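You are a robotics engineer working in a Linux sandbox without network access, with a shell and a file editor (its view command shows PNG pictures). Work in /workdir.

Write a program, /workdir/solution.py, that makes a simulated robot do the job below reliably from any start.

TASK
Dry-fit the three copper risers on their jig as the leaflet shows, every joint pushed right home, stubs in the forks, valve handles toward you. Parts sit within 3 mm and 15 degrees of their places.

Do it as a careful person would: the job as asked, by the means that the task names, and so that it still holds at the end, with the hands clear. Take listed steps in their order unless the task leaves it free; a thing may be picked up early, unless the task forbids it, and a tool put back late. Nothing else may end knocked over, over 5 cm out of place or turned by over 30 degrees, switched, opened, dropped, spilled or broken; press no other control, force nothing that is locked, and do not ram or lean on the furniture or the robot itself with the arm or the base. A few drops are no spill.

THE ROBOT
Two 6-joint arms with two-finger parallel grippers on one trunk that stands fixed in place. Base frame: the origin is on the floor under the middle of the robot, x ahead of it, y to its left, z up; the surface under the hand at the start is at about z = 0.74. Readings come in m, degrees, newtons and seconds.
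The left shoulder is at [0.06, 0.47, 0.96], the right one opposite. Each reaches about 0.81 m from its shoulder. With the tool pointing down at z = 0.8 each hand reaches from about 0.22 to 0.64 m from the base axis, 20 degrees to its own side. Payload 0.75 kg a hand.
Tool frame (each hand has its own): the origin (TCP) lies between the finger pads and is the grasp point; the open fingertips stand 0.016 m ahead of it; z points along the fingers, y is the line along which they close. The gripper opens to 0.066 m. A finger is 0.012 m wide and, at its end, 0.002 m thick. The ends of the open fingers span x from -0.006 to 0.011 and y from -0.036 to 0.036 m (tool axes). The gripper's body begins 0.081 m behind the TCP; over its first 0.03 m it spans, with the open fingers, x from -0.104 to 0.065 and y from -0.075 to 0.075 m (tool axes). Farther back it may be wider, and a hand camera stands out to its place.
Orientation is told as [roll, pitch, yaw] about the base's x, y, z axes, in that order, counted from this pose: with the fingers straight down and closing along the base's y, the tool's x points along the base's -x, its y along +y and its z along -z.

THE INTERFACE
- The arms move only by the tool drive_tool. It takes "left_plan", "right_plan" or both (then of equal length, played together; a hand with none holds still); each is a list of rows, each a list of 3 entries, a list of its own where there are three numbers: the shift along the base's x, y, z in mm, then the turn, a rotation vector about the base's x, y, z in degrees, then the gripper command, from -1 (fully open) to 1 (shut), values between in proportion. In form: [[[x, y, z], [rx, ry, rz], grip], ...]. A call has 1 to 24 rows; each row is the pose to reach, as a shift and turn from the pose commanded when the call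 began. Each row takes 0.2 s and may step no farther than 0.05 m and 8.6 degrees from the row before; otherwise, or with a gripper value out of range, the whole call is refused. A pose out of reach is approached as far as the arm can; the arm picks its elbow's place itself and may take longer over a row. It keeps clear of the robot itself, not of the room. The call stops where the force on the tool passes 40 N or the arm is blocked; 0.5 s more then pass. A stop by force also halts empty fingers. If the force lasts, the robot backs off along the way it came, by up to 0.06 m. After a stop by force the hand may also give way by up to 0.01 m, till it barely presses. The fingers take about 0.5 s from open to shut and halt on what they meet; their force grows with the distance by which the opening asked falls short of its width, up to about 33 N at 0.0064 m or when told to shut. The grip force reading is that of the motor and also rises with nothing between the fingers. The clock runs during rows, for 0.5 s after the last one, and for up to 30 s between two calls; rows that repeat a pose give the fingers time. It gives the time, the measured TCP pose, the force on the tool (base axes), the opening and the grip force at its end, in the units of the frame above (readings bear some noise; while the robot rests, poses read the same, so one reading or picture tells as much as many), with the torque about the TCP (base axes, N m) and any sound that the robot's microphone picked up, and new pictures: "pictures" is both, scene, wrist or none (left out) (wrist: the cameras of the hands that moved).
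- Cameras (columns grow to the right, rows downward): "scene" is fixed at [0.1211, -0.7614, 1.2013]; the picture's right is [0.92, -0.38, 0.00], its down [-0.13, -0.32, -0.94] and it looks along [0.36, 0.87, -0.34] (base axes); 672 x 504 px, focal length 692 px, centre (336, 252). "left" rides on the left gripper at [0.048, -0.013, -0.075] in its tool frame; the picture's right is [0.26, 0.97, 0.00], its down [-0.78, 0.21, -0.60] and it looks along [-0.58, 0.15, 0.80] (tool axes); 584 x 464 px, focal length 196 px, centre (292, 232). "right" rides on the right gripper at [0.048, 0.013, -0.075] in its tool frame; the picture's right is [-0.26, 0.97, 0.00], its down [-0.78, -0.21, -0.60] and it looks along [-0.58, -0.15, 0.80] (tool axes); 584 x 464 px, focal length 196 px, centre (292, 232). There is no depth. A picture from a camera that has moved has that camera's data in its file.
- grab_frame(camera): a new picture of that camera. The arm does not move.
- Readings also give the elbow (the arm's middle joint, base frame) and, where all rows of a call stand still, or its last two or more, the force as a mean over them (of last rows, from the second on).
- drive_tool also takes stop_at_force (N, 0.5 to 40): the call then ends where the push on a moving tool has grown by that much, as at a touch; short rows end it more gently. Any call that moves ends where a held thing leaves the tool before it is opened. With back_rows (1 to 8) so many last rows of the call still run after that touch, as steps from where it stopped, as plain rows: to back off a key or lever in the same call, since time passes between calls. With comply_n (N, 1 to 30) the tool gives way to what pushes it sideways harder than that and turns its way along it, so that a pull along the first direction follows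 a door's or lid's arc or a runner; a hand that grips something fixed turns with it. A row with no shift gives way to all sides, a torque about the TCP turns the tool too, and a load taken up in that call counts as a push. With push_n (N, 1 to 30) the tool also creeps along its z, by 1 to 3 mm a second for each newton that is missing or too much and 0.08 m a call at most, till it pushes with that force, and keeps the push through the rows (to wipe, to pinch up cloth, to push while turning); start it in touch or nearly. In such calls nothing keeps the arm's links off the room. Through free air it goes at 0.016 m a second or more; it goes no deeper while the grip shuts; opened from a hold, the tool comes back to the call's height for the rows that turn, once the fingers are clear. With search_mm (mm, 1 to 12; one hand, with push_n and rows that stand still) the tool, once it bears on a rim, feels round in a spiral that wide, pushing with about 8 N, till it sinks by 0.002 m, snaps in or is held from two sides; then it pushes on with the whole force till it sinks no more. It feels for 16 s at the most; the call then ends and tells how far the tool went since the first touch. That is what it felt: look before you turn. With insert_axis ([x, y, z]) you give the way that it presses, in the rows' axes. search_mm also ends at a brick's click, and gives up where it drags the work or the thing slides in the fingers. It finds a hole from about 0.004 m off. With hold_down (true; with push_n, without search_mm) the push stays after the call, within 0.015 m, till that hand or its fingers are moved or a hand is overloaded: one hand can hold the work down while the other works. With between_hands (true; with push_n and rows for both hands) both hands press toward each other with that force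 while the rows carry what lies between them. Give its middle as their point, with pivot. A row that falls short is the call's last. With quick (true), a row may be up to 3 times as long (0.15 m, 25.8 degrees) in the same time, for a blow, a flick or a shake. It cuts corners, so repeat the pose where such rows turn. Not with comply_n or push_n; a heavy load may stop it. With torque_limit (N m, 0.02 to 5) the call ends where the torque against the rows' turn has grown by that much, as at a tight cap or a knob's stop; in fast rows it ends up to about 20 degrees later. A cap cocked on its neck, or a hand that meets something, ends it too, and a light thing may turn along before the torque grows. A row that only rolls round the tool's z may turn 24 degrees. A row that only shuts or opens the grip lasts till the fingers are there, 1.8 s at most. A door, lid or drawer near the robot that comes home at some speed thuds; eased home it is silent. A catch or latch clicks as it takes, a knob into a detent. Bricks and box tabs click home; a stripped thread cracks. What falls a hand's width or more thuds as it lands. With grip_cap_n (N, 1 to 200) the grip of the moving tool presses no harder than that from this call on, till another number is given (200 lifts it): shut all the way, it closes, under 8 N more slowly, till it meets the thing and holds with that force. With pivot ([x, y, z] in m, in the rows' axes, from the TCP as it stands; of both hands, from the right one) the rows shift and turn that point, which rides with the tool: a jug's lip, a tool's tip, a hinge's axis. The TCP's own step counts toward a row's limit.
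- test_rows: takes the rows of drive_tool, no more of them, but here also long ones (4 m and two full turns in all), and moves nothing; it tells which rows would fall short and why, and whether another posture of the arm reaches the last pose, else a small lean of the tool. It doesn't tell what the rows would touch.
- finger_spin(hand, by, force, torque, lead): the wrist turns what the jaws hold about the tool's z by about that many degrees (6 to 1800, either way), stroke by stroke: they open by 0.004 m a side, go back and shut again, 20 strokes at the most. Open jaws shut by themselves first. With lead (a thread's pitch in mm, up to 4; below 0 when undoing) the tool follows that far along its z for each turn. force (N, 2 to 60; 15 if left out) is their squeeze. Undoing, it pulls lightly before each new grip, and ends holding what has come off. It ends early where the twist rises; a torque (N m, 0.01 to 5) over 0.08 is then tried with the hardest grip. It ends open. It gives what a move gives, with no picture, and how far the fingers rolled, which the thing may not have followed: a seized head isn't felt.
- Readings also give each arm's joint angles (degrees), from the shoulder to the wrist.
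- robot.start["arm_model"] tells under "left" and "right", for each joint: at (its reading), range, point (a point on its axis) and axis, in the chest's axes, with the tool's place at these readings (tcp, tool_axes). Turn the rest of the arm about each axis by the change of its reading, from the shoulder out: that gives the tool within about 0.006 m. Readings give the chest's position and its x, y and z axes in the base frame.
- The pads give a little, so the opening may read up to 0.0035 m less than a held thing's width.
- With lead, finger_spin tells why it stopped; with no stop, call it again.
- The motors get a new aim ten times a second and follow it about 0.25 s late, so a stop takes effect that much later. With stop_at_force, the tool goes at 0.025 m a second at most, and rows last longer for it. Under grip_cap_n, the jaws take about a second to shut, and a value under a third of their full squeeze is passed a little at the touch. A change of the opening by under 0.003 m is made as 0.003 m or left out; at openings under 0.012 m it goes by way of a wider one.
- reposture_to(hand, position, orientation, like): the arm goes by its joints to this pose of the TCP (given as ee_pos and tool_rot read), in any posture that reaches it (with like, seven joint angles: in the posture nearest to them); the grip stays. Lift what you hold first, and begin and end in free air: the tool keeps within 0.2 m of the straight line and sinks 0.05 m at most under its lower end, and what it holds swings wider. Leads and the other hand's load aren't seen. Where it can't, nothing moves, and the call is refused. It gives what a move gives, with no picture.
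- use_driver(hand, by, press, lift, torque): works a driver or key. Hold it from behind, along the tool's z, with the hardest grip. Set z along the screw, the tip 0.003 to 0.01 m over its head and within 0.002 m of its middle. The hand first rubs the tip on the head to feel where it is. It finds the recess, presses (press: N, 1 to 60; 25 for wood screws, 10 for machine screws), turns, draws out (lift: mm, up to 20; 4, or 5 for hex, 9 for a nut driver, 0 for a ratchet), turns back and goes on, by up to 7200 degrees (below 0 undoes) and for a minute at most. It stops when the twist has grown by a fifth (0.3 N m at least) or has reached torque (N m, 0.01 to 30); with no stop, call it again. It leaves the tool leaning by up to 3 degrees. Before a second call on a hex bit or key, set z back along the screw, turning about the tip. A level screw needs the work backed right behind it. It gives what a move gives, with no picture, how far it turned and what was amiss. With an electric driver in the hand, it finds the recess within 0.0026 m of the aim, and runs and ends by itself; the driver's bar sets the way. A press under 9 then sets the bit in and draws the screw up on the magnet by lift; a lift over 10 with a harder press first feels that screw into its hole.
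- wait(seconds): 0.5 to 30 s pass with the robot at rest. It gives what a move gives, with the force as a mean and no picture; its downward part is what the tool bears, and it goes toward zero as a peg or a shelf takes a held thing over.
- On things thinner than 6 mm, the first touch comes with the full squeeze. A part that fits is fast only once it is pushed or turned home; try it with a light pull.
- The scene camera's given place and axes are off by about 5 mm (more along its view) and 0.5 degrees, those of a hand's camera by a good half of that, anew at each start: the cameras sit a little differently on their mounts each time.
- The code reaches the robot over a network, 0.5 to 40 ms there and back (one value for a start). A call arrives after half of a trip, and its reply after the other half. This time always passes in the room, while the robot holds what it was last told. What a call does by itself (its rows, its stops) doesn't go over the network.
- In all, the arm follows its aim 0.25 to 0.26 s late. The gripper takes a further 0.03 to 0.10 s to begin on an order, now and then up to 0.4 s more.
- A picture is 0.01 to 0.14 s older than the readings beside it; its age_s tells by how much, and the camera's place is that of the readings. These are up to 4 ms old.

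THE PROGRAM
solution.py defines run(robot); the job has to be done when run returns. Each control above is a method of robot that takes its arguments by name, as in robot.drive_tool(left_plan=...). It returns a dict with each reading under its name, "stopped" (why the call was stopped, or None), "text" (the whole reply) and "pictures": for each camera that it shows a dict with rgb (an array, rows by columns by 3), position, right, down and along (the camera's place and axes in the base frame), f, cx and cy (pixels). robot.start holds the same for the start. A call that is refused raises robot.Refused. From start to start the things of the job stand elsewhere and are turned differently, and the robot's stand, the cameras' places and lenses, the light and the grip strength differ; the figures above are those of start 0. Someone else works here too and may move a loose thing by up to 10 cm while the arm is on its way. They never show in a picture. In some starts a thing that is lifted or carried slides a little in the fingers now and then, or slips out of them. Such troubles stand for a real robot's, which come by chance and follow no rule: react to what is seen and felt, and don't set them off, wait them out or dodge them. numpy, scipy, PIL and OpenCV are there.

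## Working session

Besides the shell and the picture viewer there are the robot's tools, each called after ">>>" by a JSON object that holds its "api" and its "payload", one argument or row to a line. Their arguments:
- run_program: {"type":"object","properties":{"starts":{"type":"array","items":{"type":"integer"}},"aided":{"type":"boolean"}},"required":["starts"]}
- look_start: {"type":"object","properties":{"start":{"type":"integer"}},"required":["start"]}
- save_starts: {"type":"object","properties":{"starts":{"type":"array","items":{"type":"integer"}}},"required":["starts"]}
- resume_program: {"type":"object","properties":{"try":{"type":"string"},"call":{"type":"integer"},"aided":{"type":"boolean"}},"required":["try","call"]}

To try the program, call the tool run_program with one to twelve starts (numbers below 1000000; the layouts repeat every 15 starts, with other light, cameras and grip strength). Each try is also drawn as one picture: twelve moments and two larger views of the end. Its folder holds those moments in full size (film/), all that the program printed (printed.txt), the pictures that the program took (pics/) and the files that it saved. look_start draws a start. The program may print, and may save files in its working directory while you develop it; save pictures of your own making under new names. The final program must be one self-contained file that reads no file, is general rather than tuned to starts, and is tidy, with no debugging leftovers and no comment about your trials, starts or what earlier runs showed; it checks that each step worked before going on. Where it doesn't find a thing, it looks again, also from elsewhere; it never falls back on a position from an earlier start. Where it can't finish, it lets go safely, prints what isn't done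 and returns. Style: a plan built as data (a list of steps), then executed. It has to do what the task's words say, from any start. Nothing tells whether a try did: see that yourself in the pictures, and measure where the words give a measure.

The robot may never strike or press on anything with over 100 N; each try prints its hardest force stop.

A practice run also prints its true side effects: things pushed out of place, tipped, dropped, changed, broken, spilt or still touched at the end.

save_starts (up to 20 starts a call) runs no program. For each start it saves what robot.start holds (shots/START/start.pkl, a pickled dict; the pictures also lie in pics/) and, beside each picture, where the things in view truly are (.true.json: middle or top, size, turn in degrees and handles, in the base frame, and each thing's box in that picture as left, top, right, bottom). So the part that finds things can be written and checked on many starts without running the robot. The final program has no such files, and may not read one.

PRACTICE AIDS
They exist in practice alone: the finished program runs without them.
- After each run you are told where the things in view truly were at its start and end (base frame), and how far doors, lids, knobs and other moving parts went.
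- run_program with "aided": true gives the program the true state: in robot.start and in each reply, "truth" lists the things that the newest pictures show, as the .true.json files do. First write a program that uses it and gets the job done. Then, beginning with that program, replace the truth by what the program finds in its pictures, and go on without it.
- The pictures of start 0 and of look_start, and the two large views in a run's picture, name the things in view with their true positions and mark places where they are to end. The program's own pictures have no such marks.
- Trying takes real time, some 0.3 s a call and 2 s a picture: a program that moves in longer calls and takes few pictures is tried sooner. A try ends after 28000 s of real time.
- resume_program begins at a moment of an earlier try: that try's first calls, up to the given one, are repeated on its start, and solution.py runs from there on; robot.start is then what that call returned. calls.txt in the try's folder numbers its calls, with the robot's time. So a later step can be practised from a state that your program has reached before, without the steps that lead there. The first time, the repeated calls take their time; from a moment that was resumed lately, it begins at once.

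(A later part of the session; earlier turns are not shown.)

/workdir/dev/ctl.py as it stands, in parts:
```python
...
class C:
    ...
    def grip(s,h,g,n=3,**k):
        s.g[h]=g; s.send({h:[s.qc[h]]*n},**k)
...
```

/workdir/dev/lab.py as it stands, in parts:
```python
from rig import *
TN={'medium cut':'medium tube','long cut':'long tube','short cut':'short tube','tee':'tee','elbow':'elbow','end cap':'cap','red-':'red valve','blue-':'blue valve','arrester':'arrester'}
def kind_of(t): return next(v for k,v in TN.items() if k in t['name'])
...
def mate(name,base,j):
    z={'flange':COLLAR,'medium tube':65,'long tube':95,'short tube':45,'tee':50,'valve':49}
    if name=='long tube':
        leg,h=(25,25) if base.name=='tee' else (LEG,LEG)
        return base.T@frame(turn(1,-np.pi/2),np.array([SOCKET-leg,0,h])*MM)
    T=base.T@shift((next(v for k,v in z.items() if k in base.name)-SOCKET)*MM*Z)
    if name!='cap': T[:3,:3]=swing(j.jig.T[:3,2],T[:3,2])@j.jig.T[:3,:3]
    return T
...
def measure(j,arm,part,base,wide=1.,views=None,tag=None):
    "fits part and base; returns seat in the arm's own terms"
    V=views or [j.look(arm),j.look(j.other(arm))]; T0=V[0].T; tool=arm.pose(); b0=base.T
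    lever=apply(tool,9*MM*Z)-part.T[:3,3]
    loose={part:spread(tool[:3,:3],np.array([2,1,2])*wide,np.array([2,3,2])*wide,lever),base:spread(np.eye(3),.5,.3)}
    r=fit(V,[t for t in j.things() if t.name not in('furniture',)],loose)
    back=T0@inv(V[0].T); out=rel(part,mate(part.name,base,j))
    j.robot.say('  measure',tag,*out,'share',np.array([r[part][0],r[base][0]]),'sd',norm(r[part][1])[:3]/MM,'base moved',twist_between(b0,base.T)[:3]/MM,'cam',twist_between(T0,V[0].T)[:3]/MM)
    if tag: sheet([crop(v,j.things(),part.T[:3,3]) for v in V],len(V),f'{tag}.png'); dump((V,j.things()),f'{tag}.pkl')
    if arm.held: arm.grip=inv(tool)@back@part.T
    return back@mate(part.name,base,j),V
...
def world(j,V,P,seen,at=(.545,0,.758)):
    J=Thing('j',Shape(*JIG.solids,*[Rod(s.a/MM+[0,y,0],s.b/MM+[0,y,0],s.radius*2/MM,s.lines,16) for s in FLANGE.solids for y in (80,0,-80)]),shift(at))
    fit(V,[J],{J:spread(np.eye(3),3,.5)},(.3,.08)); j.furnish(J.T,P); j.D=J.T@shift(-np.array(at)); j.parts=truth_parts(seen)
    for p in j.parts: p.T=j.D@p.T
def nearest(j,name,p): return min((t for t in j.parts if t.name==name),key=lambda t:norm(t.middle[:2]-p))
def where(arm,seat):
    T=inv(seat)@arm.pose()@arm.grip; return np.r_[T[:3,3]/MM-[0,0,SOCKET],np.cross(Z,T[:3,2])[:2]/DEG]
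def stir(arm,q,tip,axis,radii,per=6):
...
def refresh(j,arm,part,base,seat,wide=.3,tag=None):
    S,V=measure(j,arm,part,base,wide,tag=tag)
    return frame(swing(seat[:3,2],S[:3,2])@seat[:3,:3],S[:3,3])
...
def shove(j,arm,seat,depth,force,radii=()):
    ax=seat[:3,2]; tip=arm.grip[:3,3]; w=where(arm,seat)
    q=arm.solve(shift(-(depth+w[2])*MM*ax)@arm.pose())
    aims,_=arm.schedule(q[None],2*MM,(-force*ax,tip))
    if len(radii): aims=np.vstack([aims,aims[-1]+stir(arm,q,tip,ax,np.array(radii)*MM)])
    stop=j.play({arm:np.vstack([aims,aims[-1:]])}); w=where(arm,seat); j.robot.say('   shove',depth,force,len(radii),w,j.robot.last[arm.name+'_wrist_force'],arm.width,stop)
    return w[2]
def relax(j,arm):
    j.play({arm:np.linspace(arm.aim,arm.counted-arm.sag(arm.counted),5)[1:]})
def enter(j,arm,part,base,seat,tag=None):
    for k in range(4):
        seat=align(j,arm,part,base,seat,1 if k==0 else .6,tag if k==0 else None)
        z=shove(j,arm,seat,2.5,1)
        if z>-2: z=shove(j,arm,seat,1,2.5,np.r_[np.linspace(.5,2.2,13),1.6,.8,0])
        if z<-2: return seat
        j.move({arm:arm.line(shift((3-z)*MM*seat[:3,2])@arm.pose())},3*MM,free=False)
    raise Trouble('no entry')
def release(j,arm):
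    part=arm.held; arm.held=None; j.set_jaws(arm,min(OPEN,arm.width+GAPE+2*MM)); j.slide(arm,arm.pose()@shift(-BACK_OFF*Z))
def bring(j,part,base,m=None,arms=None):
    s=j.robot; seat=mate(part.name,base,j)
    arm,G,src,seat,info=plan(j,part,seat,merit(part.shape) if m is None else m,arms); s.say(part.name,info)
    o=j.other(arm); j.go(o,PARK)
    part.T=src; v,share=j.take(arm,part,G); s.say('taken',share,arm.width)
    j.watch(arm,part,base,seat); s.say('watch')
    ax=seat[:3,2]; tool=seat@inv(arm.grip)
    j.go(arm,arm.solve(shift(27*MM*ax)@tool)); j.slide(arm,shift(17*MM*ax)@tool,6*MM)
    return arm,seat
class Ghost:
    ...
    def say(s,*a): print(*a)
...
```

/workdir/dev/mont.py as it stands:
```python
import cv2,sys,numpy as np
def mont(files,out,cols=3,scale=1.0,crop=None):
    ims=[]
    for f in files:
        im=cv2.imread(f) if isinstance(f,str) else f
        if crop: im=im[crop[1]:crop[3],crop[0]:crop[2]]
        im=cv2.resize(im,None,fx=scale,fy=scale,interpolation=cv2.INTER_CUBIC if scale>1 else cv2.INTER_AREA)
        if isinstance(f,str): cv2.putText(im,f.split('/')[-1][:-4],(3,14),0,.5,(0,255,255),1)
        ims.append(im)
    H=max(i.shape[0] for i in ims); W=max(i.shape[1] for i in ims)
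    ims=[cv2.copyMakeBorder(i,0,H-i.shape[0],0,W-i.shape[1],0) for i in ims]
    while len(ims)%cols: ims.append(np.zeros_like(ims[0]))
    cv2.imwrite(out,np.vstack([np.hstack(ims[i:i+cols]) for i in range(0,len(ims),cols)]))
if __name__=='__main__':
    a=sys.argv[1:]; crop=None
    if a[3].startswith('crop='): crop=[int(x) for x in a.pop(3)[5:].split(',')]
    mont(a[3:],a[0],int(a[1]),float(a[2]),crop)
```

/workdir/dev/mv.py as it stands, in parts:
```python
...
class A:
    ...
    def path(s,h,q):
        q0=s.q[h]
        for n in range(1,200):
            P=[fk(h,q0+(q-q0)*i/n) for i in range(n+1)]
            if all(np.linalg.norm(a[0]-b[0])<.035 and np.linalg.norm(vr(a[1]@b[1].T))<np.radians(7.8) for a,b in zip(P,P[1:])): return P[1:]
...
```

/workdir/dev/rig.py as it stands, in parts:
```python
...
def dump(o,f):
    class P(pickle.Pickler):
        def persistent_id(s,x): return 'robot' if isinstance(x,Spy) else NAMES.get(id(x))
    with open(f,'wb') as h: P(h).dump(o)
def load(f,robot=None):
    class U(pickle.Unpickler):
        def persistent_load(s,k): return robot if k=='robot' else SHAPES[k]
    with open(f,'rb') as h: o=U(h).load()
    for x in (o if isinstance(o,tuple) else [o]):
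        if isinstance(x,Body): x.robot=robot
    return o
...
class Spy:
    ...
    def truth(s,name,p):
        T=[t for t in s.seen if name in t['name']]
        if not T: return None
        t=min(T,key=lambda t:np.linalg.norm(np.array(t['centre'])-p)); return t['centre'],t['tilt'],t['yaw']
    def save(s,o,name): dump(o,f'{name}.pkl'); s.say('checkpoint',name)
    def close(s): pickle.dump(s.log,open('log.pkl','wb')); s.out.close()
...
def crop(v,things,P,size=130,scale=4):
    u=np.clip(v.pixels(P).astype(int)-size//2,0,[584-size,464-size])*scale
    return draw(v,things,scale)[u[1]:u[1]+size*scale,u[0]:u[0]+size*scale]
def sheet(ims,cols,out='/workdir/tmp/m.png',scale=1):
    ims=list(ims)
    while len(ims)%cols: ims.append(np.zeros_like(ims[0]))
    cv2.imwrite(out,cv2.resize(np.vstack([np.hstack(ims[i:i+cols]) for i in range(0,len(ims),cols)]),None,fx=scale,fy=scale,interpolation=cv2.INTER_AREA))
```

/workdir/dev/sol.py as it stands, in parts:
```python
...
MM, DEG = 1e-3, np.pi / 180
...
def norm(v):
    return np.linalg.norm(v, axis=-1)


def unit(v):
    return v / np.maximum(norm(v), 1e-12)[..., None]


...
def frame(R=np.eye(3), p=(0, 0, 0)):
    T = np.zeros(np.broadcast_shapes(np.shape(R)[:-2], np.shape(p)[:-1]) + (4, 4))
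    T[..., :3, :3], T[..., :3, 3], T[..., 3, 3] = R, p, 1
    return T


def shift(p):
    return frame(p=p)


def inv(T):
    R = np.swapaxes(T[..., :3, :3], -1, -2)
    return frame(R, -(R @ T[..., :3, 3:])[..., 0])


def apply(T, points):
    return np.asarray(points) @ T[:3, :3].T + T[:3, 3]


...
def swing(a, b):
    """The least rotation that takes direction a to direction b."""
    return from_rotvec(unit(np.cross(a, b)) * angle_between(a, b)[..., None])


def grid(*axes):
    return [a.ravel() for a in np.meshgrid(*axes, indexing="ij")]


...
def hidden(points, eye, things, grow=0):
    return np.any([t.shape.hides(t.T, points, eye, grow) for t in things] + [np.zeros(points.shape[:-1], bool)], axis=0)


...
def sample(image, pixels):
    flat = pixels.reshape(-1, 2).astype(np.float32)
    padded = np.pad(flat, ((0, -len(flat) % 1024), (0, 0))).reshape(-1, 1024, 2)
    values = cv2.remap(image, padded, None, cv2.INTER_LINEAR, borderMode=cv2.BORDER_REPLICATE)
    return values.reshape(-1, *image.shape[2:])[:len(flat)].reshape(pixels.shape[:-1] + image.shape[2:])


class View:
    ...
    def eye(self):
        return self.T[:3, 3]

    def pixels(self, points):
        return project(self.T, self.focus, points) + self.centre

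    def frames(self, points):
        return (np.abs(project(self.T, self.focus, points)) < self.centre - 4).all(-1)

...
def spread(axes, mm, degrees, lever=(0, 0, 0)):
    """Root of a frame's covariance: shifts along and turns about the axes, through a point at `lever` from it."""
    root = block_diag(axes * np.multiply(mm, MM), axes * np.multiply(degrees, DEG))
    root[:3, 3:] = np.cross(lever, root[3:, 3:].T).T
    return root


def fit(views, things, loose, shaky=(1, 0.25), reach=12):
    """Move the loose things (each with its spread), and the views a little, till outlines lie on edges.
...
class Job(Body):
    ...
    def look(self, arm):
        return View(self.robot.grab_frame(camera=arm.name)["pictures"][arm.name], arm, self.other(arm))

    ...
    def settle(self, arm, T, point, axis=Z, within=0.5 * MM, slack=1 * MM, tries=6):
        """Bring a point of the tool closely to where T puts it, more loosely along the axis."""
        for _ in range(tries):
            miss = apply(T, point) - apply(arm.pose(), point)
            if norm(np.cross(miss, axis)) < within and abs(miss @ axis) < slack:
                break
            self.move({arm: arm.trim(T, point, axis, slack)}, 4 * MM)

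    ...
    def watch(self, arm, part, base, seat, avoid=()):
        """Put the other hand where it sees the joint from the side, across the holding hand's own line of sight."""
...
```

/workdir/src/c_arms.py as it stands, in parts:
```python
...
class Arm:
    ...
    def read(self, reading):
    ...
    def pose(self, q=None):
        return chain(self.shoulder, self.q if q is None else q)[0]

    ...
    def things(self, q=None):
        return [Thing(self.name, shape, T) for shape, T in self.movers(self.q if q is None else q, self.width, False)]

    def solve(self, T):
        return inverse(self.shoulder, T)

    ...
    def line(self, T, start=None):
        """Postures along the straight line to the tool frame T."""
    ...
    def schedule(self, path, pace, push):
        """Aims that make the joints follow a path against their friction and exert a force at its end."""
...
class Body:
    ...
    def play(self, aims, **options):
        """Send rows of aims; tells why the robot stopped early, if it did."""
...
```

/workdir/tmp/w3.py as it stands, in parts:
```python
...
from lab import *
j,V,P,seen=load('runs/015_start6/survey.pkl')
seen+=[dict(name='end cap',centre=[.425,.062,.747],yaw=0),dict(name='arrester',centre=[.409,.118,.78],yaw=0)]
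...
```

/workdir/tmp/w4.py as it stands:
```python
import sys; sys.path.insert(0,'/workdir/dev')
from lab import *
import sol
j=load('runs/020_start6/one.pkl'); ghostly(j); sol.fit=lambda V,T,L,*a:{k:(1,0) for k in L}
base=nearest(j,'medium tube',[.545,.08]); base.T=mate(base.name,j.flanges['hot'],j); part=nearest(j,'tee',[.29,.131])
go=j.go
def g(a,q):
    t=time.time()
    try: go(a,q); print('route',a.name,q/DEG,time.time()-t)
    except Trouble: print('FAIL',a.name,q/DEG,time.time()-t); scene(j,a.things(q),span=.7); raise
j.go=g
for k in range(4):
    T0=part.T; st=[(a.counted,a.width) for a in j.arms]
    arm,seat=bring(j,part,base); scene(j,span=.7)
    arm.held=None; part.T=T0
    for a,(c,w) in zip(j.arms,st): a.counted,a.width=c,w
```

View /workdir/tmp/m.png

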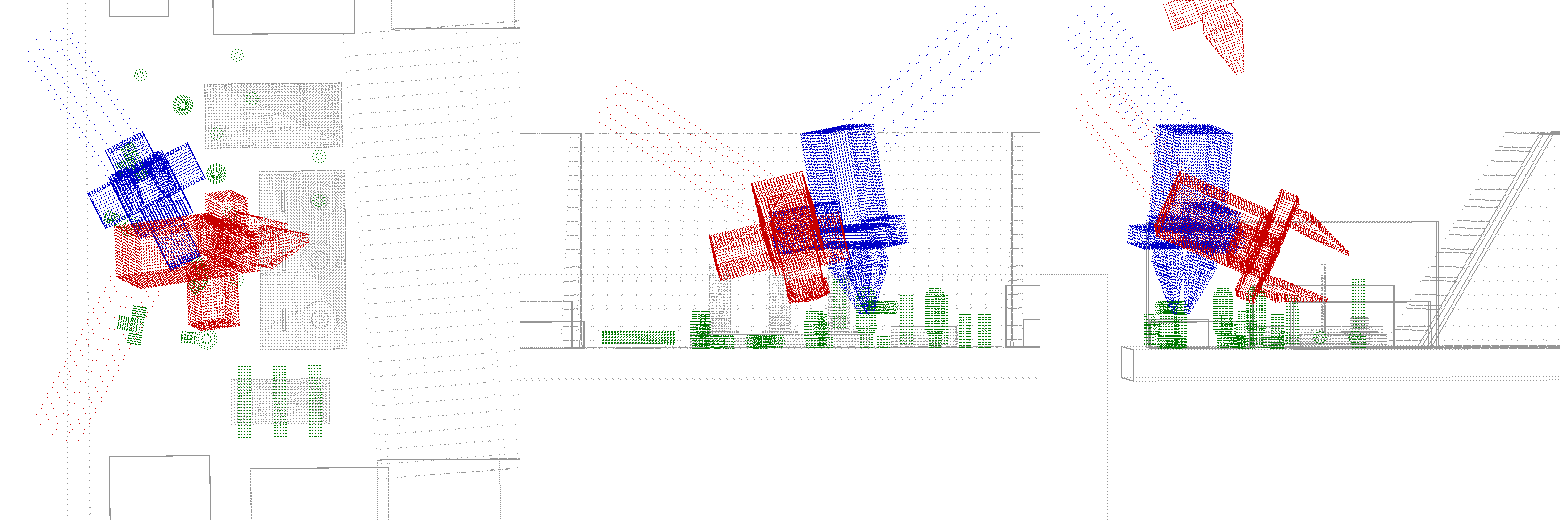

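```bash
cd /workdir; python3 - <<'E'
s=open('dev/lab.py').read()
s=s.replace("""    j.watch(arm,part,base,seat); s.say('watch')
    ax=seat[:3,2]; tool=seat@inv(arm.grip)
    j.go(arm,arm.solve(shift(27*MM*ax)@tool)); j.slide""","""    ax=seat[:3,2]; tool=seat@inv(arm.grip)
    j.go(arm,arm.solve(shift(27*MM*ax)@tool)); j.watch(arm,part,base,seat); s.say('watch'); j.slide""")
s+='''
def gauge(j,parts,tag):
    V=[j.look(a) for a in j.arms]
    r=fit(V,[t for t in j.things() if t.name!='furniture'],{p:spread(np.eye(3),1.5,(2,2,.1 if p.shape.round else 5) if abs(p.T[2,2])>.7 else 2) for p in parts})
    for p in parts:
        T=inv(j.jig.T)@p.T; j.robot.say('  gauge',p.name,T[:3,3]/MM,T[:3,2]/DEG,'yaw',round(np.arctan2(T[1,0],T[0,0])/DEG,1),round(r[p][0],2),j.robot.truth({v:k for k,v in TN.items()}[p.name],p.middle))
    sheet([crop(v,j.things(),parts[-1].middle,240,2) for v in V],2,tag+'.png'); dump((V,j.things()),f'{tag}.pkl')
def finish(j,arm,part,base,seat,tag,chain,forces=(3,6)):
    seat=enter(j,arm,part,base,seat,tag)
    for f in forces: shove(j,arm,seat,12,f,[.6,.8,.8,.8,.6,0])
    relax(j,arm); j.robot.say('relaxed',where(arm,seat)); refresh(j,arm,part,base,seat,1,tag+'_in')
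    release(j,arm); gauge(j,chain+[part],tag+'_out'); j.robot.save(j,tag+'_done')
'''
open('dev/lab.py','w').write(s)
E
cat > solution.py <<'E'
import sys; sys.path.insert(0,'/workdir/dev')
from lab import *
def run(robot):
    s=Spy(robot); j=load('/workdir/runs/020_start6/one.pkl',s)
    try:
        tube=nearest(j,'medium tube',[.545,.08]); tube.T=shift(MM*Z)@mate(tube.name,j.flanges['hot'],j); tee=nearest(j,'tee',[.29,.131])
        arm,seat=bring(j,tee,tube); finish(j,arm,tee,tube,seat,'tee',[tube])
        stub=nearest(j,'long tube',[.44,-.19])
        arm,seat=bring(j,stub,tee); s.save((j,arm,stub,tee,seat),'hover'); finish(j,arm,stub,tee,seat,'stub',[tube,tee])
    finally: s.close()
E
python3 tmp/w4.py 2>&1 | cut -c1-200 | tail -8
```

```text
    try: go(a,q); print('route',a.name,q/DEG,time.time()-t)
         ~~^^^^^
  File "/workdir/dev/sol.py", line 1006, in go
    self.move({arm: route(arm, q, self.obstacles(arm))})
                    ~~~~~^^^^^^^^^^^^^^^^^^^^^^^^^^^^^
  File "/workdir/dev/sol.py", line 897, in route
    raise Trouble(f"the {arm.name} arm finds no clear way")
sol.Trouble: the left arm finds no clear way
```

>>> {"api": "resume_program", "payload": {
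  "try": "020_start6",
  "call": 109,
  "aided": true
}}

```text
start 6: the program ran to its end; ended at 368 s after 55 calls; force stops 0; side effects: none; picture: runs/022_start6/film.png
truly, at the start (base frame, m): medium cut tube middle [0.408, 0.172, 0.778], turned 90.0 degrees; medium cut tube middle [0.456, 0.218, 0.778], turned 90.0 degrees; medium cut tube middle [0.504, 0.172, 0.778], turned 90.0 degrees; bright copper tee middle [0.29, 0.131, 0.749], turned -154.0 degrees; bright copper tee middle [0.291, -0.084, 0.749], turned 169.0 degrees; bright copper elbow middle [0.38, -0.019, 0.749], turned 176.0 degrees; long cut tube middle [0.538, -0.19, 0.754], turned 0.0 degrees; bright end cap middle [0.546, 0.14, 0.747], turned 58.0 degrees; long cut tube middle [0.49, -0.19, 0.754], turned 0.0 degrees; bright end cap middle [0.433, -0.026, 0.747], turned 80.0 degrees; long cut tube middle [0.442, -0.19, 0.754], turned 0.0 degrees; bright end cap middle [0.425, 0.062, 0.747], turned 7.0 degrees; short cut tube middle [0.306, 0.251, 0.762], turned 70.0 degrees; short cut tube middle [0.437, 0.276, 0.762], turned -10.0 degrees; red-handled ball valve middle [0.385, -0.103, 0.765], turned -90.0 degrees; water hammer arrester middle [0.363, 0.21, 0.78], turned 49.0 degrees
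truly, at the end (base frame, m): medium cut tube middle [0.408, 0.172, 0.778], turned 90.0 degrees; medium cut tube middle [0.456, 0.218, 0.778], turned 90.0 degrees; medium cut tube middle [0.546, 0.08, 0.801], turned 120.0 degrees; bright copper tee middle [0.54, 0.079, 0.846], turned -86.0 degrees; bright copper tee middle [0.291, -0.084, 0.749], turned 169.0 degrees; bright copper elbow middle [0.38, -0.019, 0.749], turned 176.0 degrees; long cut tube middle [0.538, -0.19, 0.754], turned 0.0 degrees; bright end cap middle [0.546, 0.14, 0.747], turned 58.0 degrees; long cut tube middle [0.49, -0.19, 0.754], turned 0.0 degrees; bright end cap middle [0.433, -0.026, 0.747], turned 80.0 degrees; long cut tube middle [0.479, 0.082, 0.844], turned 83.0 degrees; bright end cap middle [0.425, 0.062, 0.747], turned 7.0 degrees; short cut tube middle [0.306, 0.251, 0.762], turned 70.0 degrees; short cut tube middle [0.437, 0.276, 0.762], turned -10.0 degrees; red-handled ball valve middle [0.385, -0.103, 0.765], turned -90.0 degrees; water hammer arrester middle [0.363, 0.21, 0.78], turned 49.0 degrees
```

```bash
cd /workdir; cut -c1-190 runs/022_start6/exp.txt; python3 dev/mont.py tmp/m.png 2 0.7 runs/022_start6/{tee,stub}*.png
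```

```text
[0 2s] tee cost 5.7 left hold [ 0.  0. 44.] tool z [ 0.01 -0.98 -0.17] x [ 0.    0.17 -0.98] q [-20.75  54.02  74.02 -95.18  67.08 127.46] pick z [-0.07  0.16 -0.98] 1.0s
[9 27s] taken 0.7198882362555195 0.0167
[12 45s] watch
[15 51s]   measure tee0 [0.11 0.96 4.35] [ 0.05  0.31 -0.27] share [0.73 0.63] sd [0.16 0.19 0.11] base moved [ 0.47 -0.24 -0.23] cam [0.53 1.06 0.23]
[19 64s] hover [-0.04 -0.22  3.39  0.67  0.21]
[20 67s]    shove 2.5 1 0 [-0.07  0.05 -4.1   0.71 -0.24] [-5.5, 3.1, 2.8] 0.0167 None
[21 73s]    shove 12 3 6 [  0.52  -0.54 -12.54   0.62  -0.7 ] [-5.3, 2.5, 5.2] 0.0167 None
[22 78s]    shove 12 6 6 [ -0.32   0.03 -12.75   0.97  -1.04] [1.5, -1.3, 1.7] 0.0167 None
[23 80s] relaxed [ -0.09   0.08 -12.56   0.98  -1.25]
[25 82s]   measure tee_in [ -0.25  -0.08 -12.49] [ 1.98 -0.77 -1.96] share [0.64 0.64] sd [0.16 0.22 0.12] base moved [-0.2  -0.18 -0.  ] cam [0.35 0.33 0.11]
[29 88s]   gauge medium tube [ 0.66 79.55  9.78] [ 0.02  0.36 57.29] yaw 0.0 0.73 ([0.545, 0.08, 0.8], 0, 118.0)
[29 88s]   gauge tee [ 0.45 80.2  62.01] [ 0.29 -2.59 57.24] yaw -3.0 0.63 ([0.537, 0.08, 0.845], 0, -91.0)
[29 88s] checkpoint tee_done
[29 97s] long tube cost 6.8 right hold [ 0.  0. 89.] tool z [ 0.04  0.89 -0.46] x [-1.    0.04  0.  ] q [ 44.64  51.3   70.37  85.38  37.48 -17.03] pick z [ 0. -0. -1.] 8.8s
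[37 125s] taken 0.7207507831839481 0.0146
[39 138s] watch
[40 142s] checkpoint hover
[42 144s]   measure stub0 [-0.38 -0.63  5.61] [-0.43  0.27  0.  ] share [0.61 0.53] sd [0.19 0.23 0.24] base moved [ 0.18 -0.01 -0.38] cam [-1.04 -0.65 -0.9 ]
[45 154s] hover [ 0.2   0.35  2.54  0.49 -0.81]
[46 156s]    shove 2.5 1 0 [ 0.74  0.1  -3.24  0.21 -0.95] [-6.1, -5.1, 1.7] 0.0145 None
[47 160s]    shove 12 3 6 [-0.61  1.26 -9.39 -0.25 -0.54] [-6.7, -4.0, 2.2] 0.0145 None
[48 164s]    shove 12 6 6 [ -1.63   2.77 -10.68  -0.66  -0.26] [-7.6, -2.6, 2.4] 0.0145 None
[49 166s] relaxed [ -1.79   3.04 -10.38  -0.89  -0.24]
[51 168s]   measure stub_in [  1.02   1.08 -11.21] [-2.05  0.71  0.  ] share [0.56 0.29] sd [0.25 0.55 0.41] base moved [-0.06  0.51  0.03] cam [-0.47 -0.62 -0.04]
[55 173s]   gauge medium tube [ 1.   79.35  9.7 ] [ 0.82  0.02 57.29] yaw 0.0 0.72 ([0.546, 0.08, 0.801], 2, 120.0)
[55 173s]   gauge tee [ 1.19 80.27 62.64] [ 1.01 -1.21 57.27] yaw 0.7 0.5 ([0.54, 0.079, 0.846], 3, -86.0)
[55 173s]   gauge long tube [-12.69  80.38  86.57] [-57.03   5.47  -0.79] yaw -95.9 0.21 ([0.479, 0.082, 0.844], 86, 83.0)
[55 173s] checkpoint stub_done
```

View /workdir/tmp/m.png

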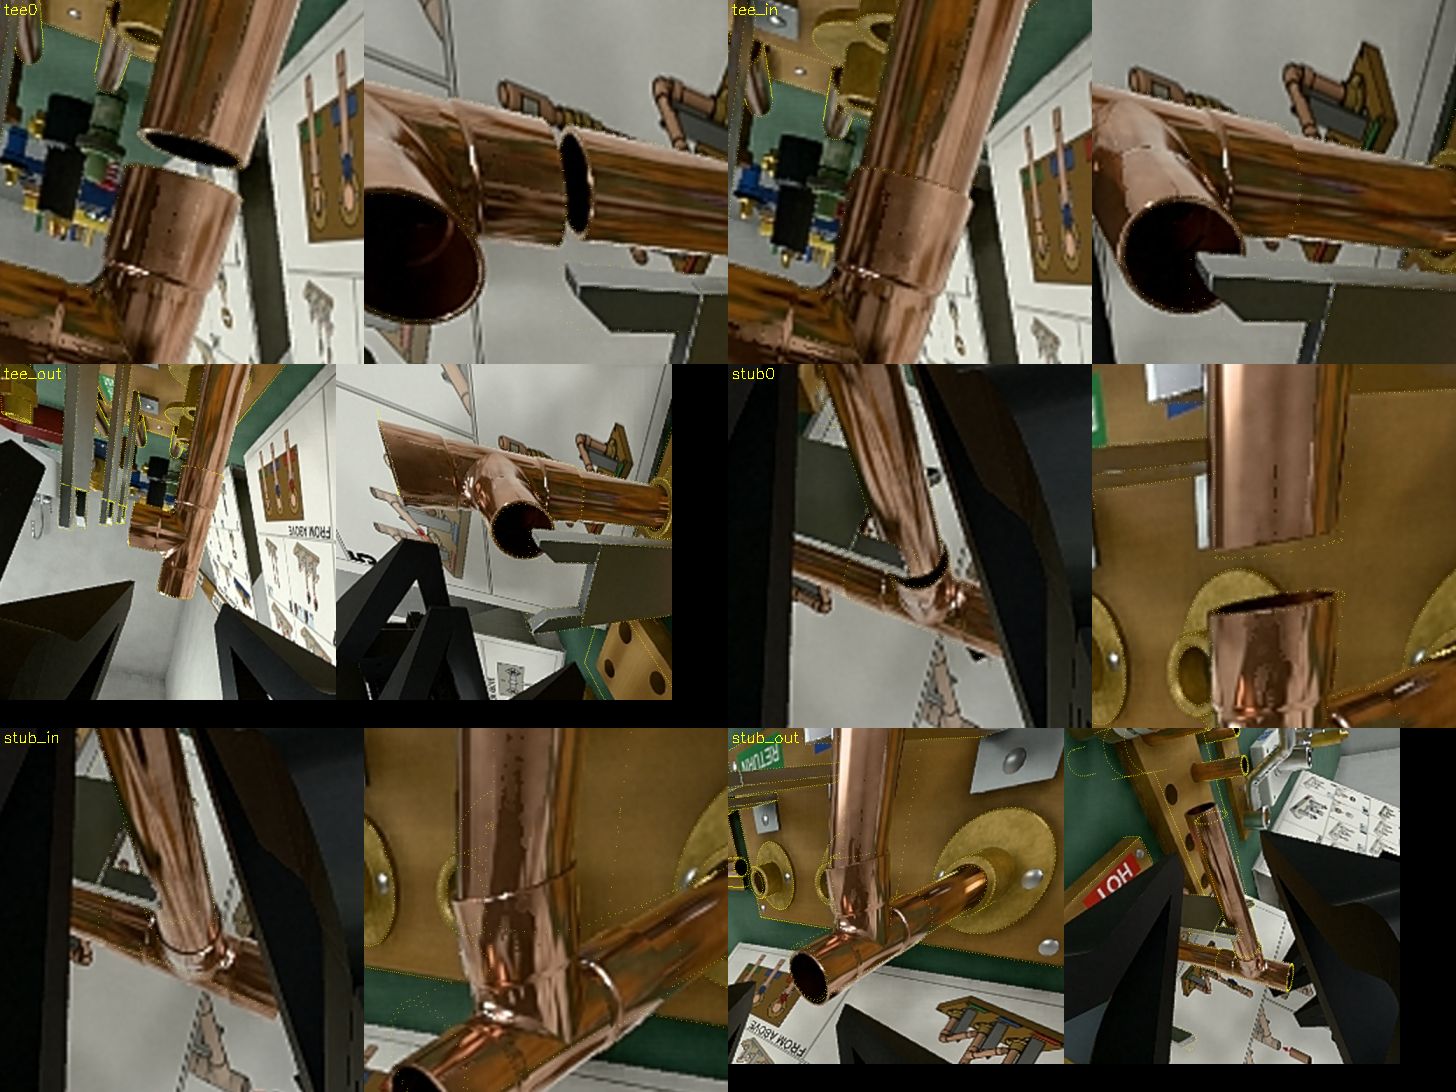

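```bash
cd /workdir; cat > tmp/a2.py <<'E'
import sys; sys.path.insert(0,'/workdir/dev')
from lab import *
ims=[]
for tag in ('stub0','stub_in','stub_out'):
    V,th=load(f'runs/022_start6/{tag}.pkl'); V=sorted(V,key=lambda v:v.arm.name)
    for v in V: ims.append(crop(v,[],np.array([.505,.082,.845]),250,2))
sheet([ims[i] for i in (0,2,4,1,3,5)],3)
L=pickle.load(open('runs/022_start6/log.pkl','rb'))
for i,(n,k,r) in enumerate(L[40:]):
    if r.get('truth'): print(i+41,[(t['name'][-8:],t['centre'],t['tilt'],t['yaw']) for t in r['truth'] if abs(t['centre'][1]-.08)<.01 and t['centre'][2]>.79])
E
python3 tmp/a2.py
```

```text
41 [('cut tube', [0.545, 0.08, 0.8], 0, 118.0), ('pper tee', [0.537, 0.08, 0.845], 0, -91.0), ('cut tube', [0.467, 0.082, 0.845], 90, 88.0)]
42 [('cut tube', [0.545, 0.08, 0.8], 0, 118.0), ('pper tee', [0.537, 0.08, 0.845], 0, -91.0), ('cut tube', [0.467, 0.082, 0.845], 90, 88.0)]
43 [('cut tube', [0.545, 0.08, 0.8], 0, 118.0), ('pper tee', [0.537, 0.08, 0.845], 0, -91.0), ('cut tube', [0.47, 0.082, 0.846], 89, 86.0)]
44 [('cut tube', [0.545, 0.08, 0.8], 0, 118.0), ('pper tee', [0.537, 0.08, 0.845], 0, -91.0), ('cut tube', [0.47, 0.082, 0.846], 89, 86.0)]
45 [('cut tube', [0.545, 0.08, 0.8], 0, 118.0), ('pper tee', [0.537, 0.08, 0.845], 0, -91.0), ('cut tube', [0.47, 0.082, 0.846], 88, 87.0)]
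46 [('cut tube', [0.546, 0.08, 0.801], 2, 118.0), ('pper tee', [0.539, 0.08, 0.846], 2, -90.0), ('cut tube', [0.476, 0.081, 0.846], 89, 86.0)]
47 [('cut tube', [0.547, 0.08, 0.801], 4, 119.0), ('pper tee', [0.542, 0.08, 0.846], 6, -86.0), ('cut tube', [0.481, 0.082, 0.847], 89, 85.0)]
48 [('cut tube', [0.547, 0.08, 0.801], 5, 120.0), ('pper tee', [0.544, 0.079, 0.846], 7, -87.0), ('cut tube', [0.483, 0.082, 0.848], 90, 85.0)]
49 [('cut tube', [0.547, 0.08, 0.801], 4, 120.0), ('pper tee', [0.543, 0.078, 0.846], 7, -87.0), ('cut tube', [0.482, 0.082, 0.848], 90, 84.0)]
50 [('cut tube', [0.547, 0.08, 0.801], 4, 120.0), ('pper tee', [0.543, 0.078, 0.846], 7, -87.0), ('cut tube', [0.482, 0.082, 0.848], 90, 84.0)]
51 [('cut tube', [0.547, 0.08, 0.801], 4, 120.0), ('pper tee', [0.543, 0.078, 0.846], 7, -87.0), ('cut tube', [0.482, 0.082, 0.848], 90, 84.0)]
52 [('cut tube', [0.546, 0.08, 0.801], 2, 120.0), ('pper tee', [0.54, 0.079, 0.846], 3, -86.0), ('cut tube', [0.479, 0.082, 0.844], 86, 83.0)]
53 [('cut tube', [0.546, 0.08, 0.801], 2, 120.0), ('pper tee', [0.54, 0.079, 0.846], 3, -86.0), ('cut tube', [0.479, 0.082, 0.844], 86, 83.0)]
54 [('cut tube', [0.546, 0.08, 0.801], 2, 120.0), ('pper tee', [0.54, 0.079, 0.846], 3, -86.0), ('cut tube', [0.479, 0.082, 0.844], 86, 83.0)]
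55 [('cut tube', [0.546, 0.08, 0.801], 2, 120.0), ('pper tee', [0.54, 0.079, 0.846], 3, -86.0), ('cut tube', [0.479, 0.082, 0.844], 86, 83.0)]
```

View /workdir/tmp/m.png

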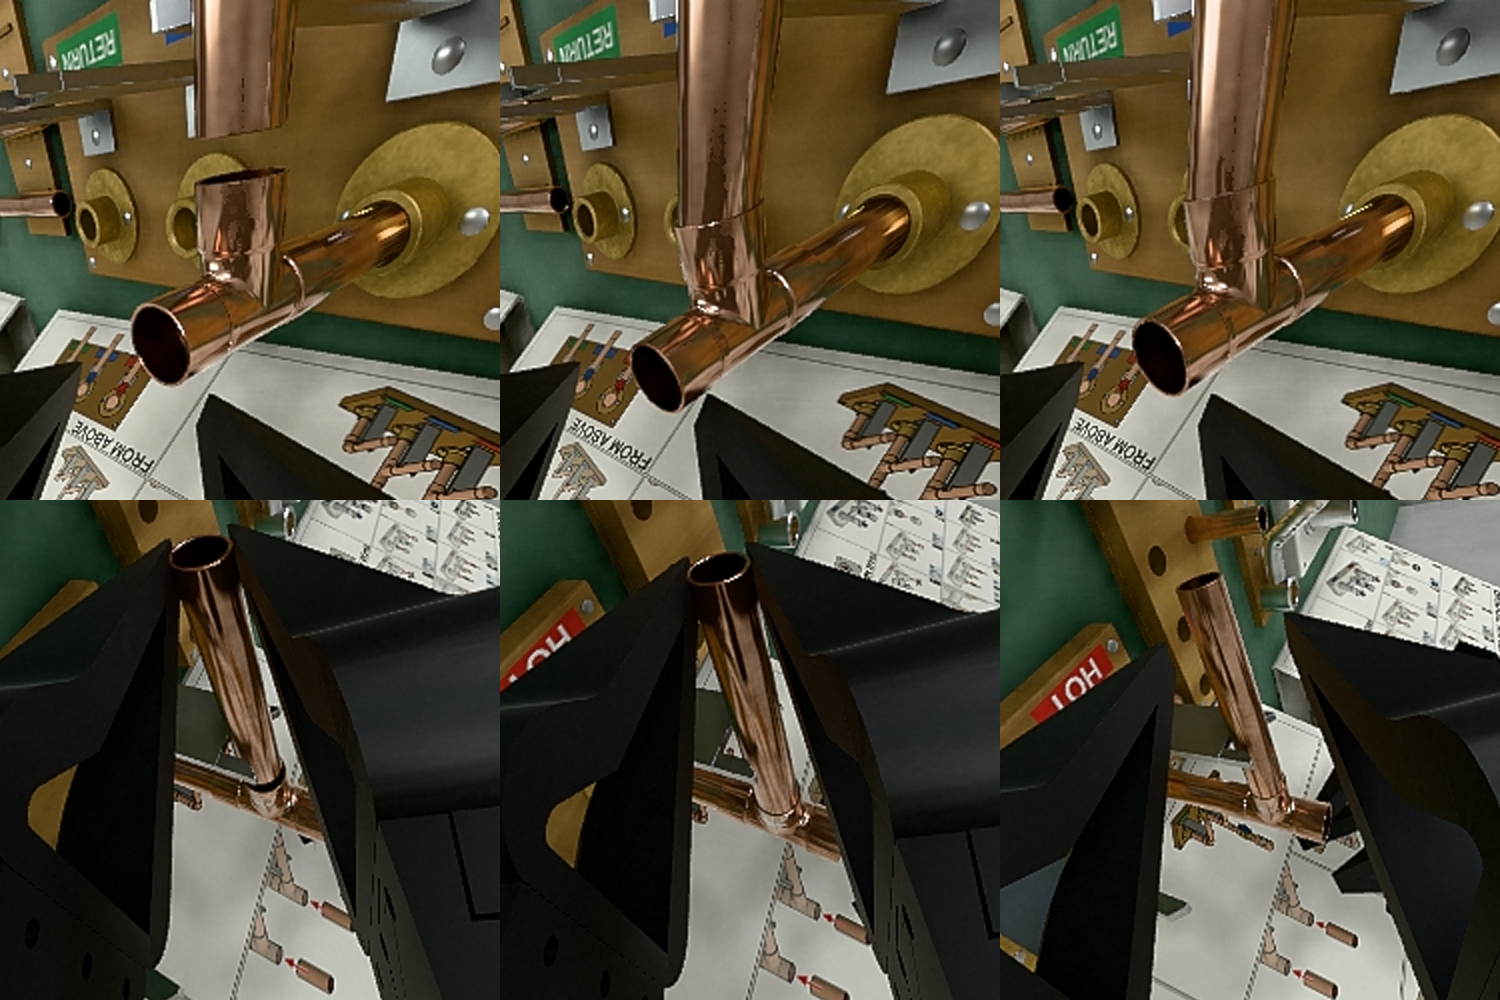

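```bash
cd /workdir; python3 - <<'E'
s=open('dev/lab.py').read()
s=s.replace("base:spread(np.eye(3),.5,.3)}","base:spread(np.eye(3),.5,.3) if 'flange' in base.name else spread(np.eye(3),(1.5,1.5,.7),(2,2,.1 if base.shape.round else 4))}")
s=s.replace("    r=fit(V,[t for t in j.things() if t.name not in('furniture',)],loose)","    r=fit(V,[t for t in j.things() if t.name not in('furniture',) and (t not in j.parts or t in loose)],loose)")
s+='''
def facts(s,y=.08): return ' '.join(f"{t['name'][-4:]}({t['centre'][0]*1e3:.0f},{t['centre'][1]*1e3:.0f},{t['centre'][2]*1e3:.0f} t{t['tilt']} y{t['yaw']:.0f})" for t in s.seen if abs(t['centre'][1]-y)<.02 and t['centre'][2]>.79)
def ease(j,arm,poses,force,radii=(),pace=2*MM):
    ax=poses[-1][:3,2]; tip=arm.grip[:3,3]
    q=arm.solve(np.array(poses[1:])@inv(poses[0])@arm.pose())
    aims,_=arm.schedule(q,pace,None if force is None else (-force*ax,tip))
    if len(radii): aims=np.vstack([aims,aims[-1]+stir(arm,q[-1],tip,ax,np.array(radii)*MM)])
    stop=j.play({arm:np.vstack([aims,aims[-1:]])})
    T=inv(j.jig.T)@arm.pose()@arm.grip
    j.robot.say('   ease',force,T[:3,3]/MM,T[1:3,2]/DEG,j.robot.last[arm.name+'_wrist_force'],stop or '',facts(j.robot))
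def lying(j,like,p,pitch,yaw=0):
    ax=j.jig.T[:3,:3]@unit(np.array([-1,yaw*DEG,pitch*DEG]))
    return frame(swing(like[:3,2],ax)@like[:3,:3],apply(j.jig.T,np.array(p)*MM))
'''
open('dev/lab.py','w').write(s)
E
cat > solution.py <<'E'
import sys; sys.path.insert(0,'/workdir/dev')
from lab import *
def run(robot):
    s=Spy(robot); j,arm,stub,tee,seat=load('/workdir/runs/022_start6/hover.pkl',s)
    try:
        for p0,p1,rise in ((3,6,2.5),(0,0,0),(5,5,1.5),(2,4,2.5)):
            s.say('TRIAL',p0,p1,rise)
            for k in range(2):
                S,V=measure(j,arm,stub,tee,1 if k==0 else .5,tag=f'h{p0}')
                m=apply(inv(j.jig.T),apply(S,SOCKET*MM*Z))/MM; T=inv(j.jig.T)@tee.T; 
                s.say('mouth',m,'tee yaw',np.arctan2(T[1,0],T[0,0])/DEG,facts(s))
                hover=lying(j,arm.pose()@arm.grip,m+[-2.5,0,0],p0)
                j.settle(arm,hover@inv(arm.grip),arm.grip[:3,3],hover[:3,2],.4*MM,1.2*MM,4)
            ease(j,arm,[hover,lying(j,hover,m+[3,0,0],p0)],.5)
            now=arm.pose()@arm.grip; y=m[1]
            ease(j,arm,[now,lying(j,now,[-17,y,m[2]+rise*.6],(p0+p1)/2),lying(j,now,[-7,y,m[2]+rise-1],p1)],2)
            for f in (4,7):
                now=arm.pose()@arm.grip; ease(j,arm,[now,lying(j,now,[-5,y,m[2]+rise-1],p1)],f,[.6,.8,.8,.8,.6,0])
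            now=arm.pose()@arm.grip; ease(j,arm,[now,lying(j,now,[-12.3,y,m[2]],0)],None)
            now=arm.pose()@arm.grip; ease(j,arm,[now,lying(j,now,[-31,y,m[2]],0)],None)
    finally: s.close()
E
```

```text
(no output)
```

>>> {"api": "resume_program", "payload": {
  "try": "022_start6",
  "call": 149,
  "aided": true
}}

```text
start 6: the program ran to its end; ended at 504 s after 68 calls; force stops 0; side effects: rs long3 is still touched; picture: runs/023_start6/film.png
truly, at the start (base frame, m): medium cut tube middle [0.408, 0.172, 0.778], turned 90.0 degrees; medium cut tube middle [0.456, 0.218, 0.778], turned 90.0 degrees; medium cut tube middle [0.504, 0.172, 0.778], turned 90.0 degrees; bright copper tee middle [0.29, 0.131, 0.749], turned -154.0 degrees; bright copper tee middle [0.291, -0.084, 0.749], turned 169.0 degrees; bright copper elbow middle [0.38, -0.019, 0.749], turned 176.0 degrees; long cut tube middle [0.538, -0.19, 0.754], turned 0.0 degrees; bright end cap middle [0.546, 0.14, 0.747], turned 58.0 degrees; long cut tube middle [0.49, -0.19, 0.754], turned 0.0 degrees; bright end cap middle [0.433, -0.026, 0.747], turned 80.0 degrees; long cut tube middle [0.442, -0.19, 0.754], turned 0.0 degrees; bright end cap middle [0.425, 0.062, 0.747], turned 7.0 degrees; short cut tube middle [0.306, 0.251, 0.762], turned 70.0 degrees; short cut tube middle [0.437, 0.276, 0.762], turned -10.0 degrees; red-handled ball valve middle [0.385, -0.103, 0.765], turned -90.0 degrees; water hammer arrester middle [0.363, 0.21, 0.78], turned 49.0 degrees
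truly, at the end (base frame, m): medium cut tube middle [0.408, 0.172, 0.778], turned 90.0 degrees; medium cut tube middle [0.456, 0.218, 0.778], turned 90.0 degrees; medium cut tube middle [0.545, 0.08, 0.8], turned 121.0 degrees; bright copper tee middle [0.537, 0.08, 0.845], turned -90.0 degrees; bright copper tee middle [0.291, -0.084, 0.749], turned 169.0 degrees; bright copper elbow middle [0.38, -0.019, 0.749], turned 176.0 degrees; long cut tube middle [0.538, -0.19, 0.754], turned 0.0 degrees; bright end cap middle [0.546, 0.14, 0.747], turned 58.0 degrees; long cut tube middle [0.49, -0.19, 0.754], turned 0.0 degrees; bright end cap middle [0.433, -0.026, 0.747], turned 80.0 degrees; long cut tube middle [0.466, 0.079, 0.845], turned 91.0 degrees; bright end cap middle [0.425, 0.062, 0.747], turned 7.0 degrees; short cut tube middle [0.306, 0.251, 0.762], turned 70.0 degrees; short cut tube middle [0.437, 0.276, 0.762], turned -10.0 degrees; red-handled ball valve middle [0.385, -0.103, 0.765], turned -90.0 degrees; water hammer arrester middle [0.363, 0.21, 0.78], turned 49.0 degrees
```

```bash
cd /workdir; grep -v measure runs/023_start6/exp.txt | cut -c1-210
```

```text
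[0 0s] TRIAL 3 6 2.5
[2 2s] mouth [-24.33  82.02  85.88] tee yaw 0.18062137336082343 tube(545,80,800 t0 y118)  tee(537,80,845 t0 y-91) tube(468,82,845 t90 y86)
[8 17s] mouth [-24.29  80.46  86.44] tee yaw -0.07632014371443617 tube(545,80,800 t0 y118)  tee(537,80,845 t0 y-91) tube(469,80,847 t92 y91)
[13 28s]    ease 0.5 [-20.01  80.2   86.46] [1.24 2.56] [-6.2, -5.5, 2.1]  tube(545,80,800 t0 y118)  tee(537,80,845 t0 y-89) tube(475,79,847 t93 y91)
[14 32s]    ease 2 [-8.38 82.09 88.15] [-0.1   6.27] [-9.0, -5.3, 2.2]  tube(546,80,801 t3 y118)  tee(542,81,846 t5 y-89) tube(487,80,852 t97 y94)
[15 36s]    ease 4 [-3.51 80.22 88.81] [0.05 6.2 ] [-7.5, -5.0, 2.2]  tube(547,80,801 t4 y119)  tee(543,80,846 t7 y-88) tube(492,78,853 t97 y94)
[16 40s]    ease 7 [-2.78 79.45 89.21] [0.3  6.03] [-1.0, 3.5, -2.4]  tube(547,80,801 t4 y119)  tee(543,80,846 t7 y-88) tube(492,78,853 t97 y94)
[17 45s]    ease None [-11.22  81.03  87.88] [ 0.06 -0.14] [0.3, 0.5, -1.7]  tube(545,80,801 t0 y119)  tee(537,81,846 t2 y-89) tube(484,79,847 t90 y92)
[18 49s]    ease None [-29.79  80.56  87.43] [0.16 0.06] [2.4, 2.1, -1.5]  tube(545,80,800 t0 y119)  tee(537,80,845 t0 y-90) tube(465,79,846 t90 y92)
[18 49s] TRIAL 0 0 0
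[20 51s] mouth [-23.63  80.22  86.6 ] tee yaw 0.9747289615728424 tube(545,80,800 t0 y119)  tee(537,80,845 t0 y-90) tube(465,79,846 t90 y92)
[25 59s] mouth [-23.64  80.18  86.16] tee yaw 0.991047811613411 tube(545,80,800 t0 y119)  tee(537,80,845 t0 y-90) tube(469,79,845 t90 y91)
[30 68s]    ease 0.5 [-20.6   80.25  86.39] [-0.05  0.67] [-7.5, -4.9, 2.1]  tube(545,80,800 t0 y119)  tee(537,80,845 t0 y-89) tube(476,79,845 t90 y91)
[31 71s]    ease 2 [-8.05 81.29 87.54] [-0.09  0.27] [-8.6, -5.9, 3.0]  tube(546,80,801 t2 y119)  tee(540,81,845 t1 y-90) tube(488,80,846 t90 y91)
[32 75s]    ease 4 [-7.13 82.67 87.69] [-0.54  0.18] [-9.9, -5.0, 2.2]  tube(546,80,801 t3 y119)  tee(540,80,846 t1 y-90) tube(489,80,846 t90 y91)
[33 78s]    ease 7 [-6.39 82.22 87.73] [-0.33 -0.01] [-7.4, -1.1, 3.1]  tube(547,80,801 t4 y120)  tee(541,80,846 t1 y-90) tube(489,80,846 t90 y90)
[34 83s]    ease None [-12.65  81.02  86.54] [-0.2   0.18] [0.6, 0.3, -1.1]  tube(545,80,801 t0 y120)  tee(537,80,845 t0 y-89) tube(483,79,845 t90 y91)
[35 87s]    ease None [-30.41  80.1   86.54] [-0.09 -0.1 ] [1.4, 1.0, 0.0]  tube(545,80,800 t0 y120)  tee(537,80,845 t0 y-89) tube(465,79,845 t89 y91)
[35 87s] TRIAL 5 5 1.5
[37 89s] mouth [-23.92  79.5   86.8 ] tee yaw 1.7241543391483594 tube(545,80,800 t0 y120)  tee(537,80,845 t0 y-89) tube(465,79,845 t89 y91)
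[43 101s] mouth [-23.48  79.82  86.21] tee yaw 1.9026338189191383 tube(545,80,800 t0 y120)  tee(537,80,845 t0 y-89) tube(470,79,848 t95 y93)
[47 110s]    ease 0.5 [-21.81  79.36  86.41] [0.5  5.23] [-7.1, -6.0, 2.2]  tube(545,80,800 t0 y120)  tee(537,80,845 t0 y-89) tube(474,79,849 t95 y93)
[48 113s]    ease 2 [-10.2   81.06  87.66] [-0.14  5.43] [-7.3, -4.3, 2.7]  tube(546,80,801 t2 y120)  tee(540,79,846 t4 y-89) tube(486,79,850 t95 y92)
[49 116s]    ease 4 [-4.97 79.53 89.19] [-0.07  5.39] [-9.4, -5.1, 3.3]  tube(547,80,801 t4 y120)  tee(542,80,846 t6 y-88) tube(491,78,851 t96 y93)
[50 119s]    ease 7 [-4.5  79.63 88.19] [0.28 5.05] [-8.3, -1.1, 3.1]  tube(547,80,801 t4 y120)  tee(543,80,846 t5 y-89) tube(491,79,851 t95 y93)
[51 125s]    ease None [-12.28  80.13  87.33] [ 0.   -0.09] [2.5, 3.0, -0.9]  tube(545,80,800 t0 y120)  tee(537,80,845 t0 y-90) tube(483,79,845 t90 y91)
[52 129s]    ease None [-30.    79.36  87.45] [ 0.03 -0.19] [2.9, 1.7, -1.1]  tube(545,80,800 t0 y120)  tee(537,80,845 t0 y-90) tube(466,79,845 t90 y91)
[52 129s] TRIAL 2 4 2.5
[54 131s] mouth [-23.41  80.4   86.15] tee yaw 1.1572972212492576 tube(545,80,800 t0 y120)  tee(537,80,845 t0 y-90) tube(466,79,845 t90 y91)
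[60 142s] mouth [-23.51  80.02  86.41] tee yaw 1.0121629955203715 tube(545,80,800 t0 y120)  tee(537,80,845 t0 y-90) tube(470,79,847 t91 y91)
[63 149s]    ease 0.5 [-20.85  81.16  86.05] [0.7  2.17] [-6.1, -5.1, 3.3]  tube(546,80,801 t1 y120)  tee(538,80,845 t0 y-90) tube(475,80,846 t92 y91)
[64 153s]    ease 2 [-8.43 79.73 88.03] [0.03 4.33] [-7.2, -4.2, 3.3]  tube(546,80,801 t2 y120)  tee(540,80,846 t3 y-89) tube(488,79,849 t94 y93)
[65 158s]    ease 4 [-5.33 79.95 88.64] [0.02 4.64] [-6.4, -2.5, 2.4]  tube(547,80,801 t4 y121)  tee(542,80,846 t5 y-89) tube(491,79,850 t95 y93)
[66 162s]    ease 7 [-5.09 79.78 87.16] [0.27 4.12] [-1.6, 2.2, 1.7]  tube(547,80,801 t4 y121)  tee(542,80,846 t4 y-89) tube(491,79,849 t94 y92)
[67 168s]    ease None [-12.82  80.22  87.55] [0.05 0.28] [3.1, 3.2, -1.3]  tube(545,80,800 t0 y121)  tee(537,80,845 t0 y-90) tube(483,79,845 t90 y91)
[68 175s]    ease None [-30.04  79.27  87.08] [0.14 0.06] [-0.3, -1.8, 0.6]  tube(545,80,800 t0 y121)  tee(537,80,845 t0 y-90) tube(466,79,845 t90 y91)
```

```bash
cd /workdir; cat > tmp/a3.py <<'E'
import sys; sys.path.insert(0,'/workdir/dev')
from lab import *
j,V,P,seen=load('runs/015_start6/survey.pkl'); world(j,V,P,seen)
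def ortho(v,c,size=.09,px=380):
    "picture projected on the upright plane through c that faces the camera"
    n=unit((v.eye-c)*(1,1,0)); r=np.cross(Z,n); u,w=grid(*[np.linspace(-size/2,size/2,px)]*2)
    im=sample(v.rgb,v.pixels(c+w[:,None]*r-u[:,None]*Z)).reshape(px,px,3)[...,::-1].copy()
    for k in range(-4,5):
        a=int((k*.01/size+.5)*px); cv2.line(im,(0,a),(12,a),(255,255,255)); cv2.line(im,(a,px-12),(a,px),(255,255,255))
    cv2.putText(im,f'el{np.arcsin(unit(v.eye-c)[2])/DEG:.0f} az{np.arctan2(n[1],n[0])/DEG:.0f} d{norm(v.eye-c)*1e3:.0f}',(15,15),0,.5,(255,255,255)); return im
ims=[]
for name in('red valve','blue valve','arrester'):
    p=nearest(j,name,[0,0]); c=p.T[:3,3]+[0,0,.04 if name=='arrester' else .025]
    vs=[v for v in V if v.frames(c) and not hidden(c[None],v.eye,v.screens+j.things(p))[0] and norm(v.eye-c)<.3]
    vs.sort(key=lambda v:unit(v.eye-c)[2]+2*norm(v.eye-c)); ims+=[ortho(v,c) for v in vs[:4]]; print(name,p.T[:3,0])
sheet(ims,4)
print([t for t in seen if 'valve' in t['name'] or 'arrest' in t['name']])
E
python3 tmp/a3.py
```

```text
red valve [1.   0.01 0.  ]
blue valve [ 0.91 -0.41  0.  ]
arrester [0.65 0.76 0.  ]
[{'name': 'red-handled ball valve', 'centre': [0.385, -0.103, 0.765], 'size': [0.029, 0.048, 0.049], 'yaw': -90.0, 'tilt': 0, 'foot_top_z': [0.74, 0.789]}, {'name': 'water hammer arrester', 'centre': [0.363, 0.21, 0.78], 'size': [0.026, 0.026, 0.08], 'yaw': 49.0, 'tilt': 0, 'foot_top_z': [0.74, 0.819]}, {'name': 'blue-handled ball valve', 'centre': [0.283, 0.051, 0.765], 'size': [0.029, 0.048, 0.049], 'yaw': -115.0, 'tilt': 0, 'foot_top_z': [0.74, 0.789]}]
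```

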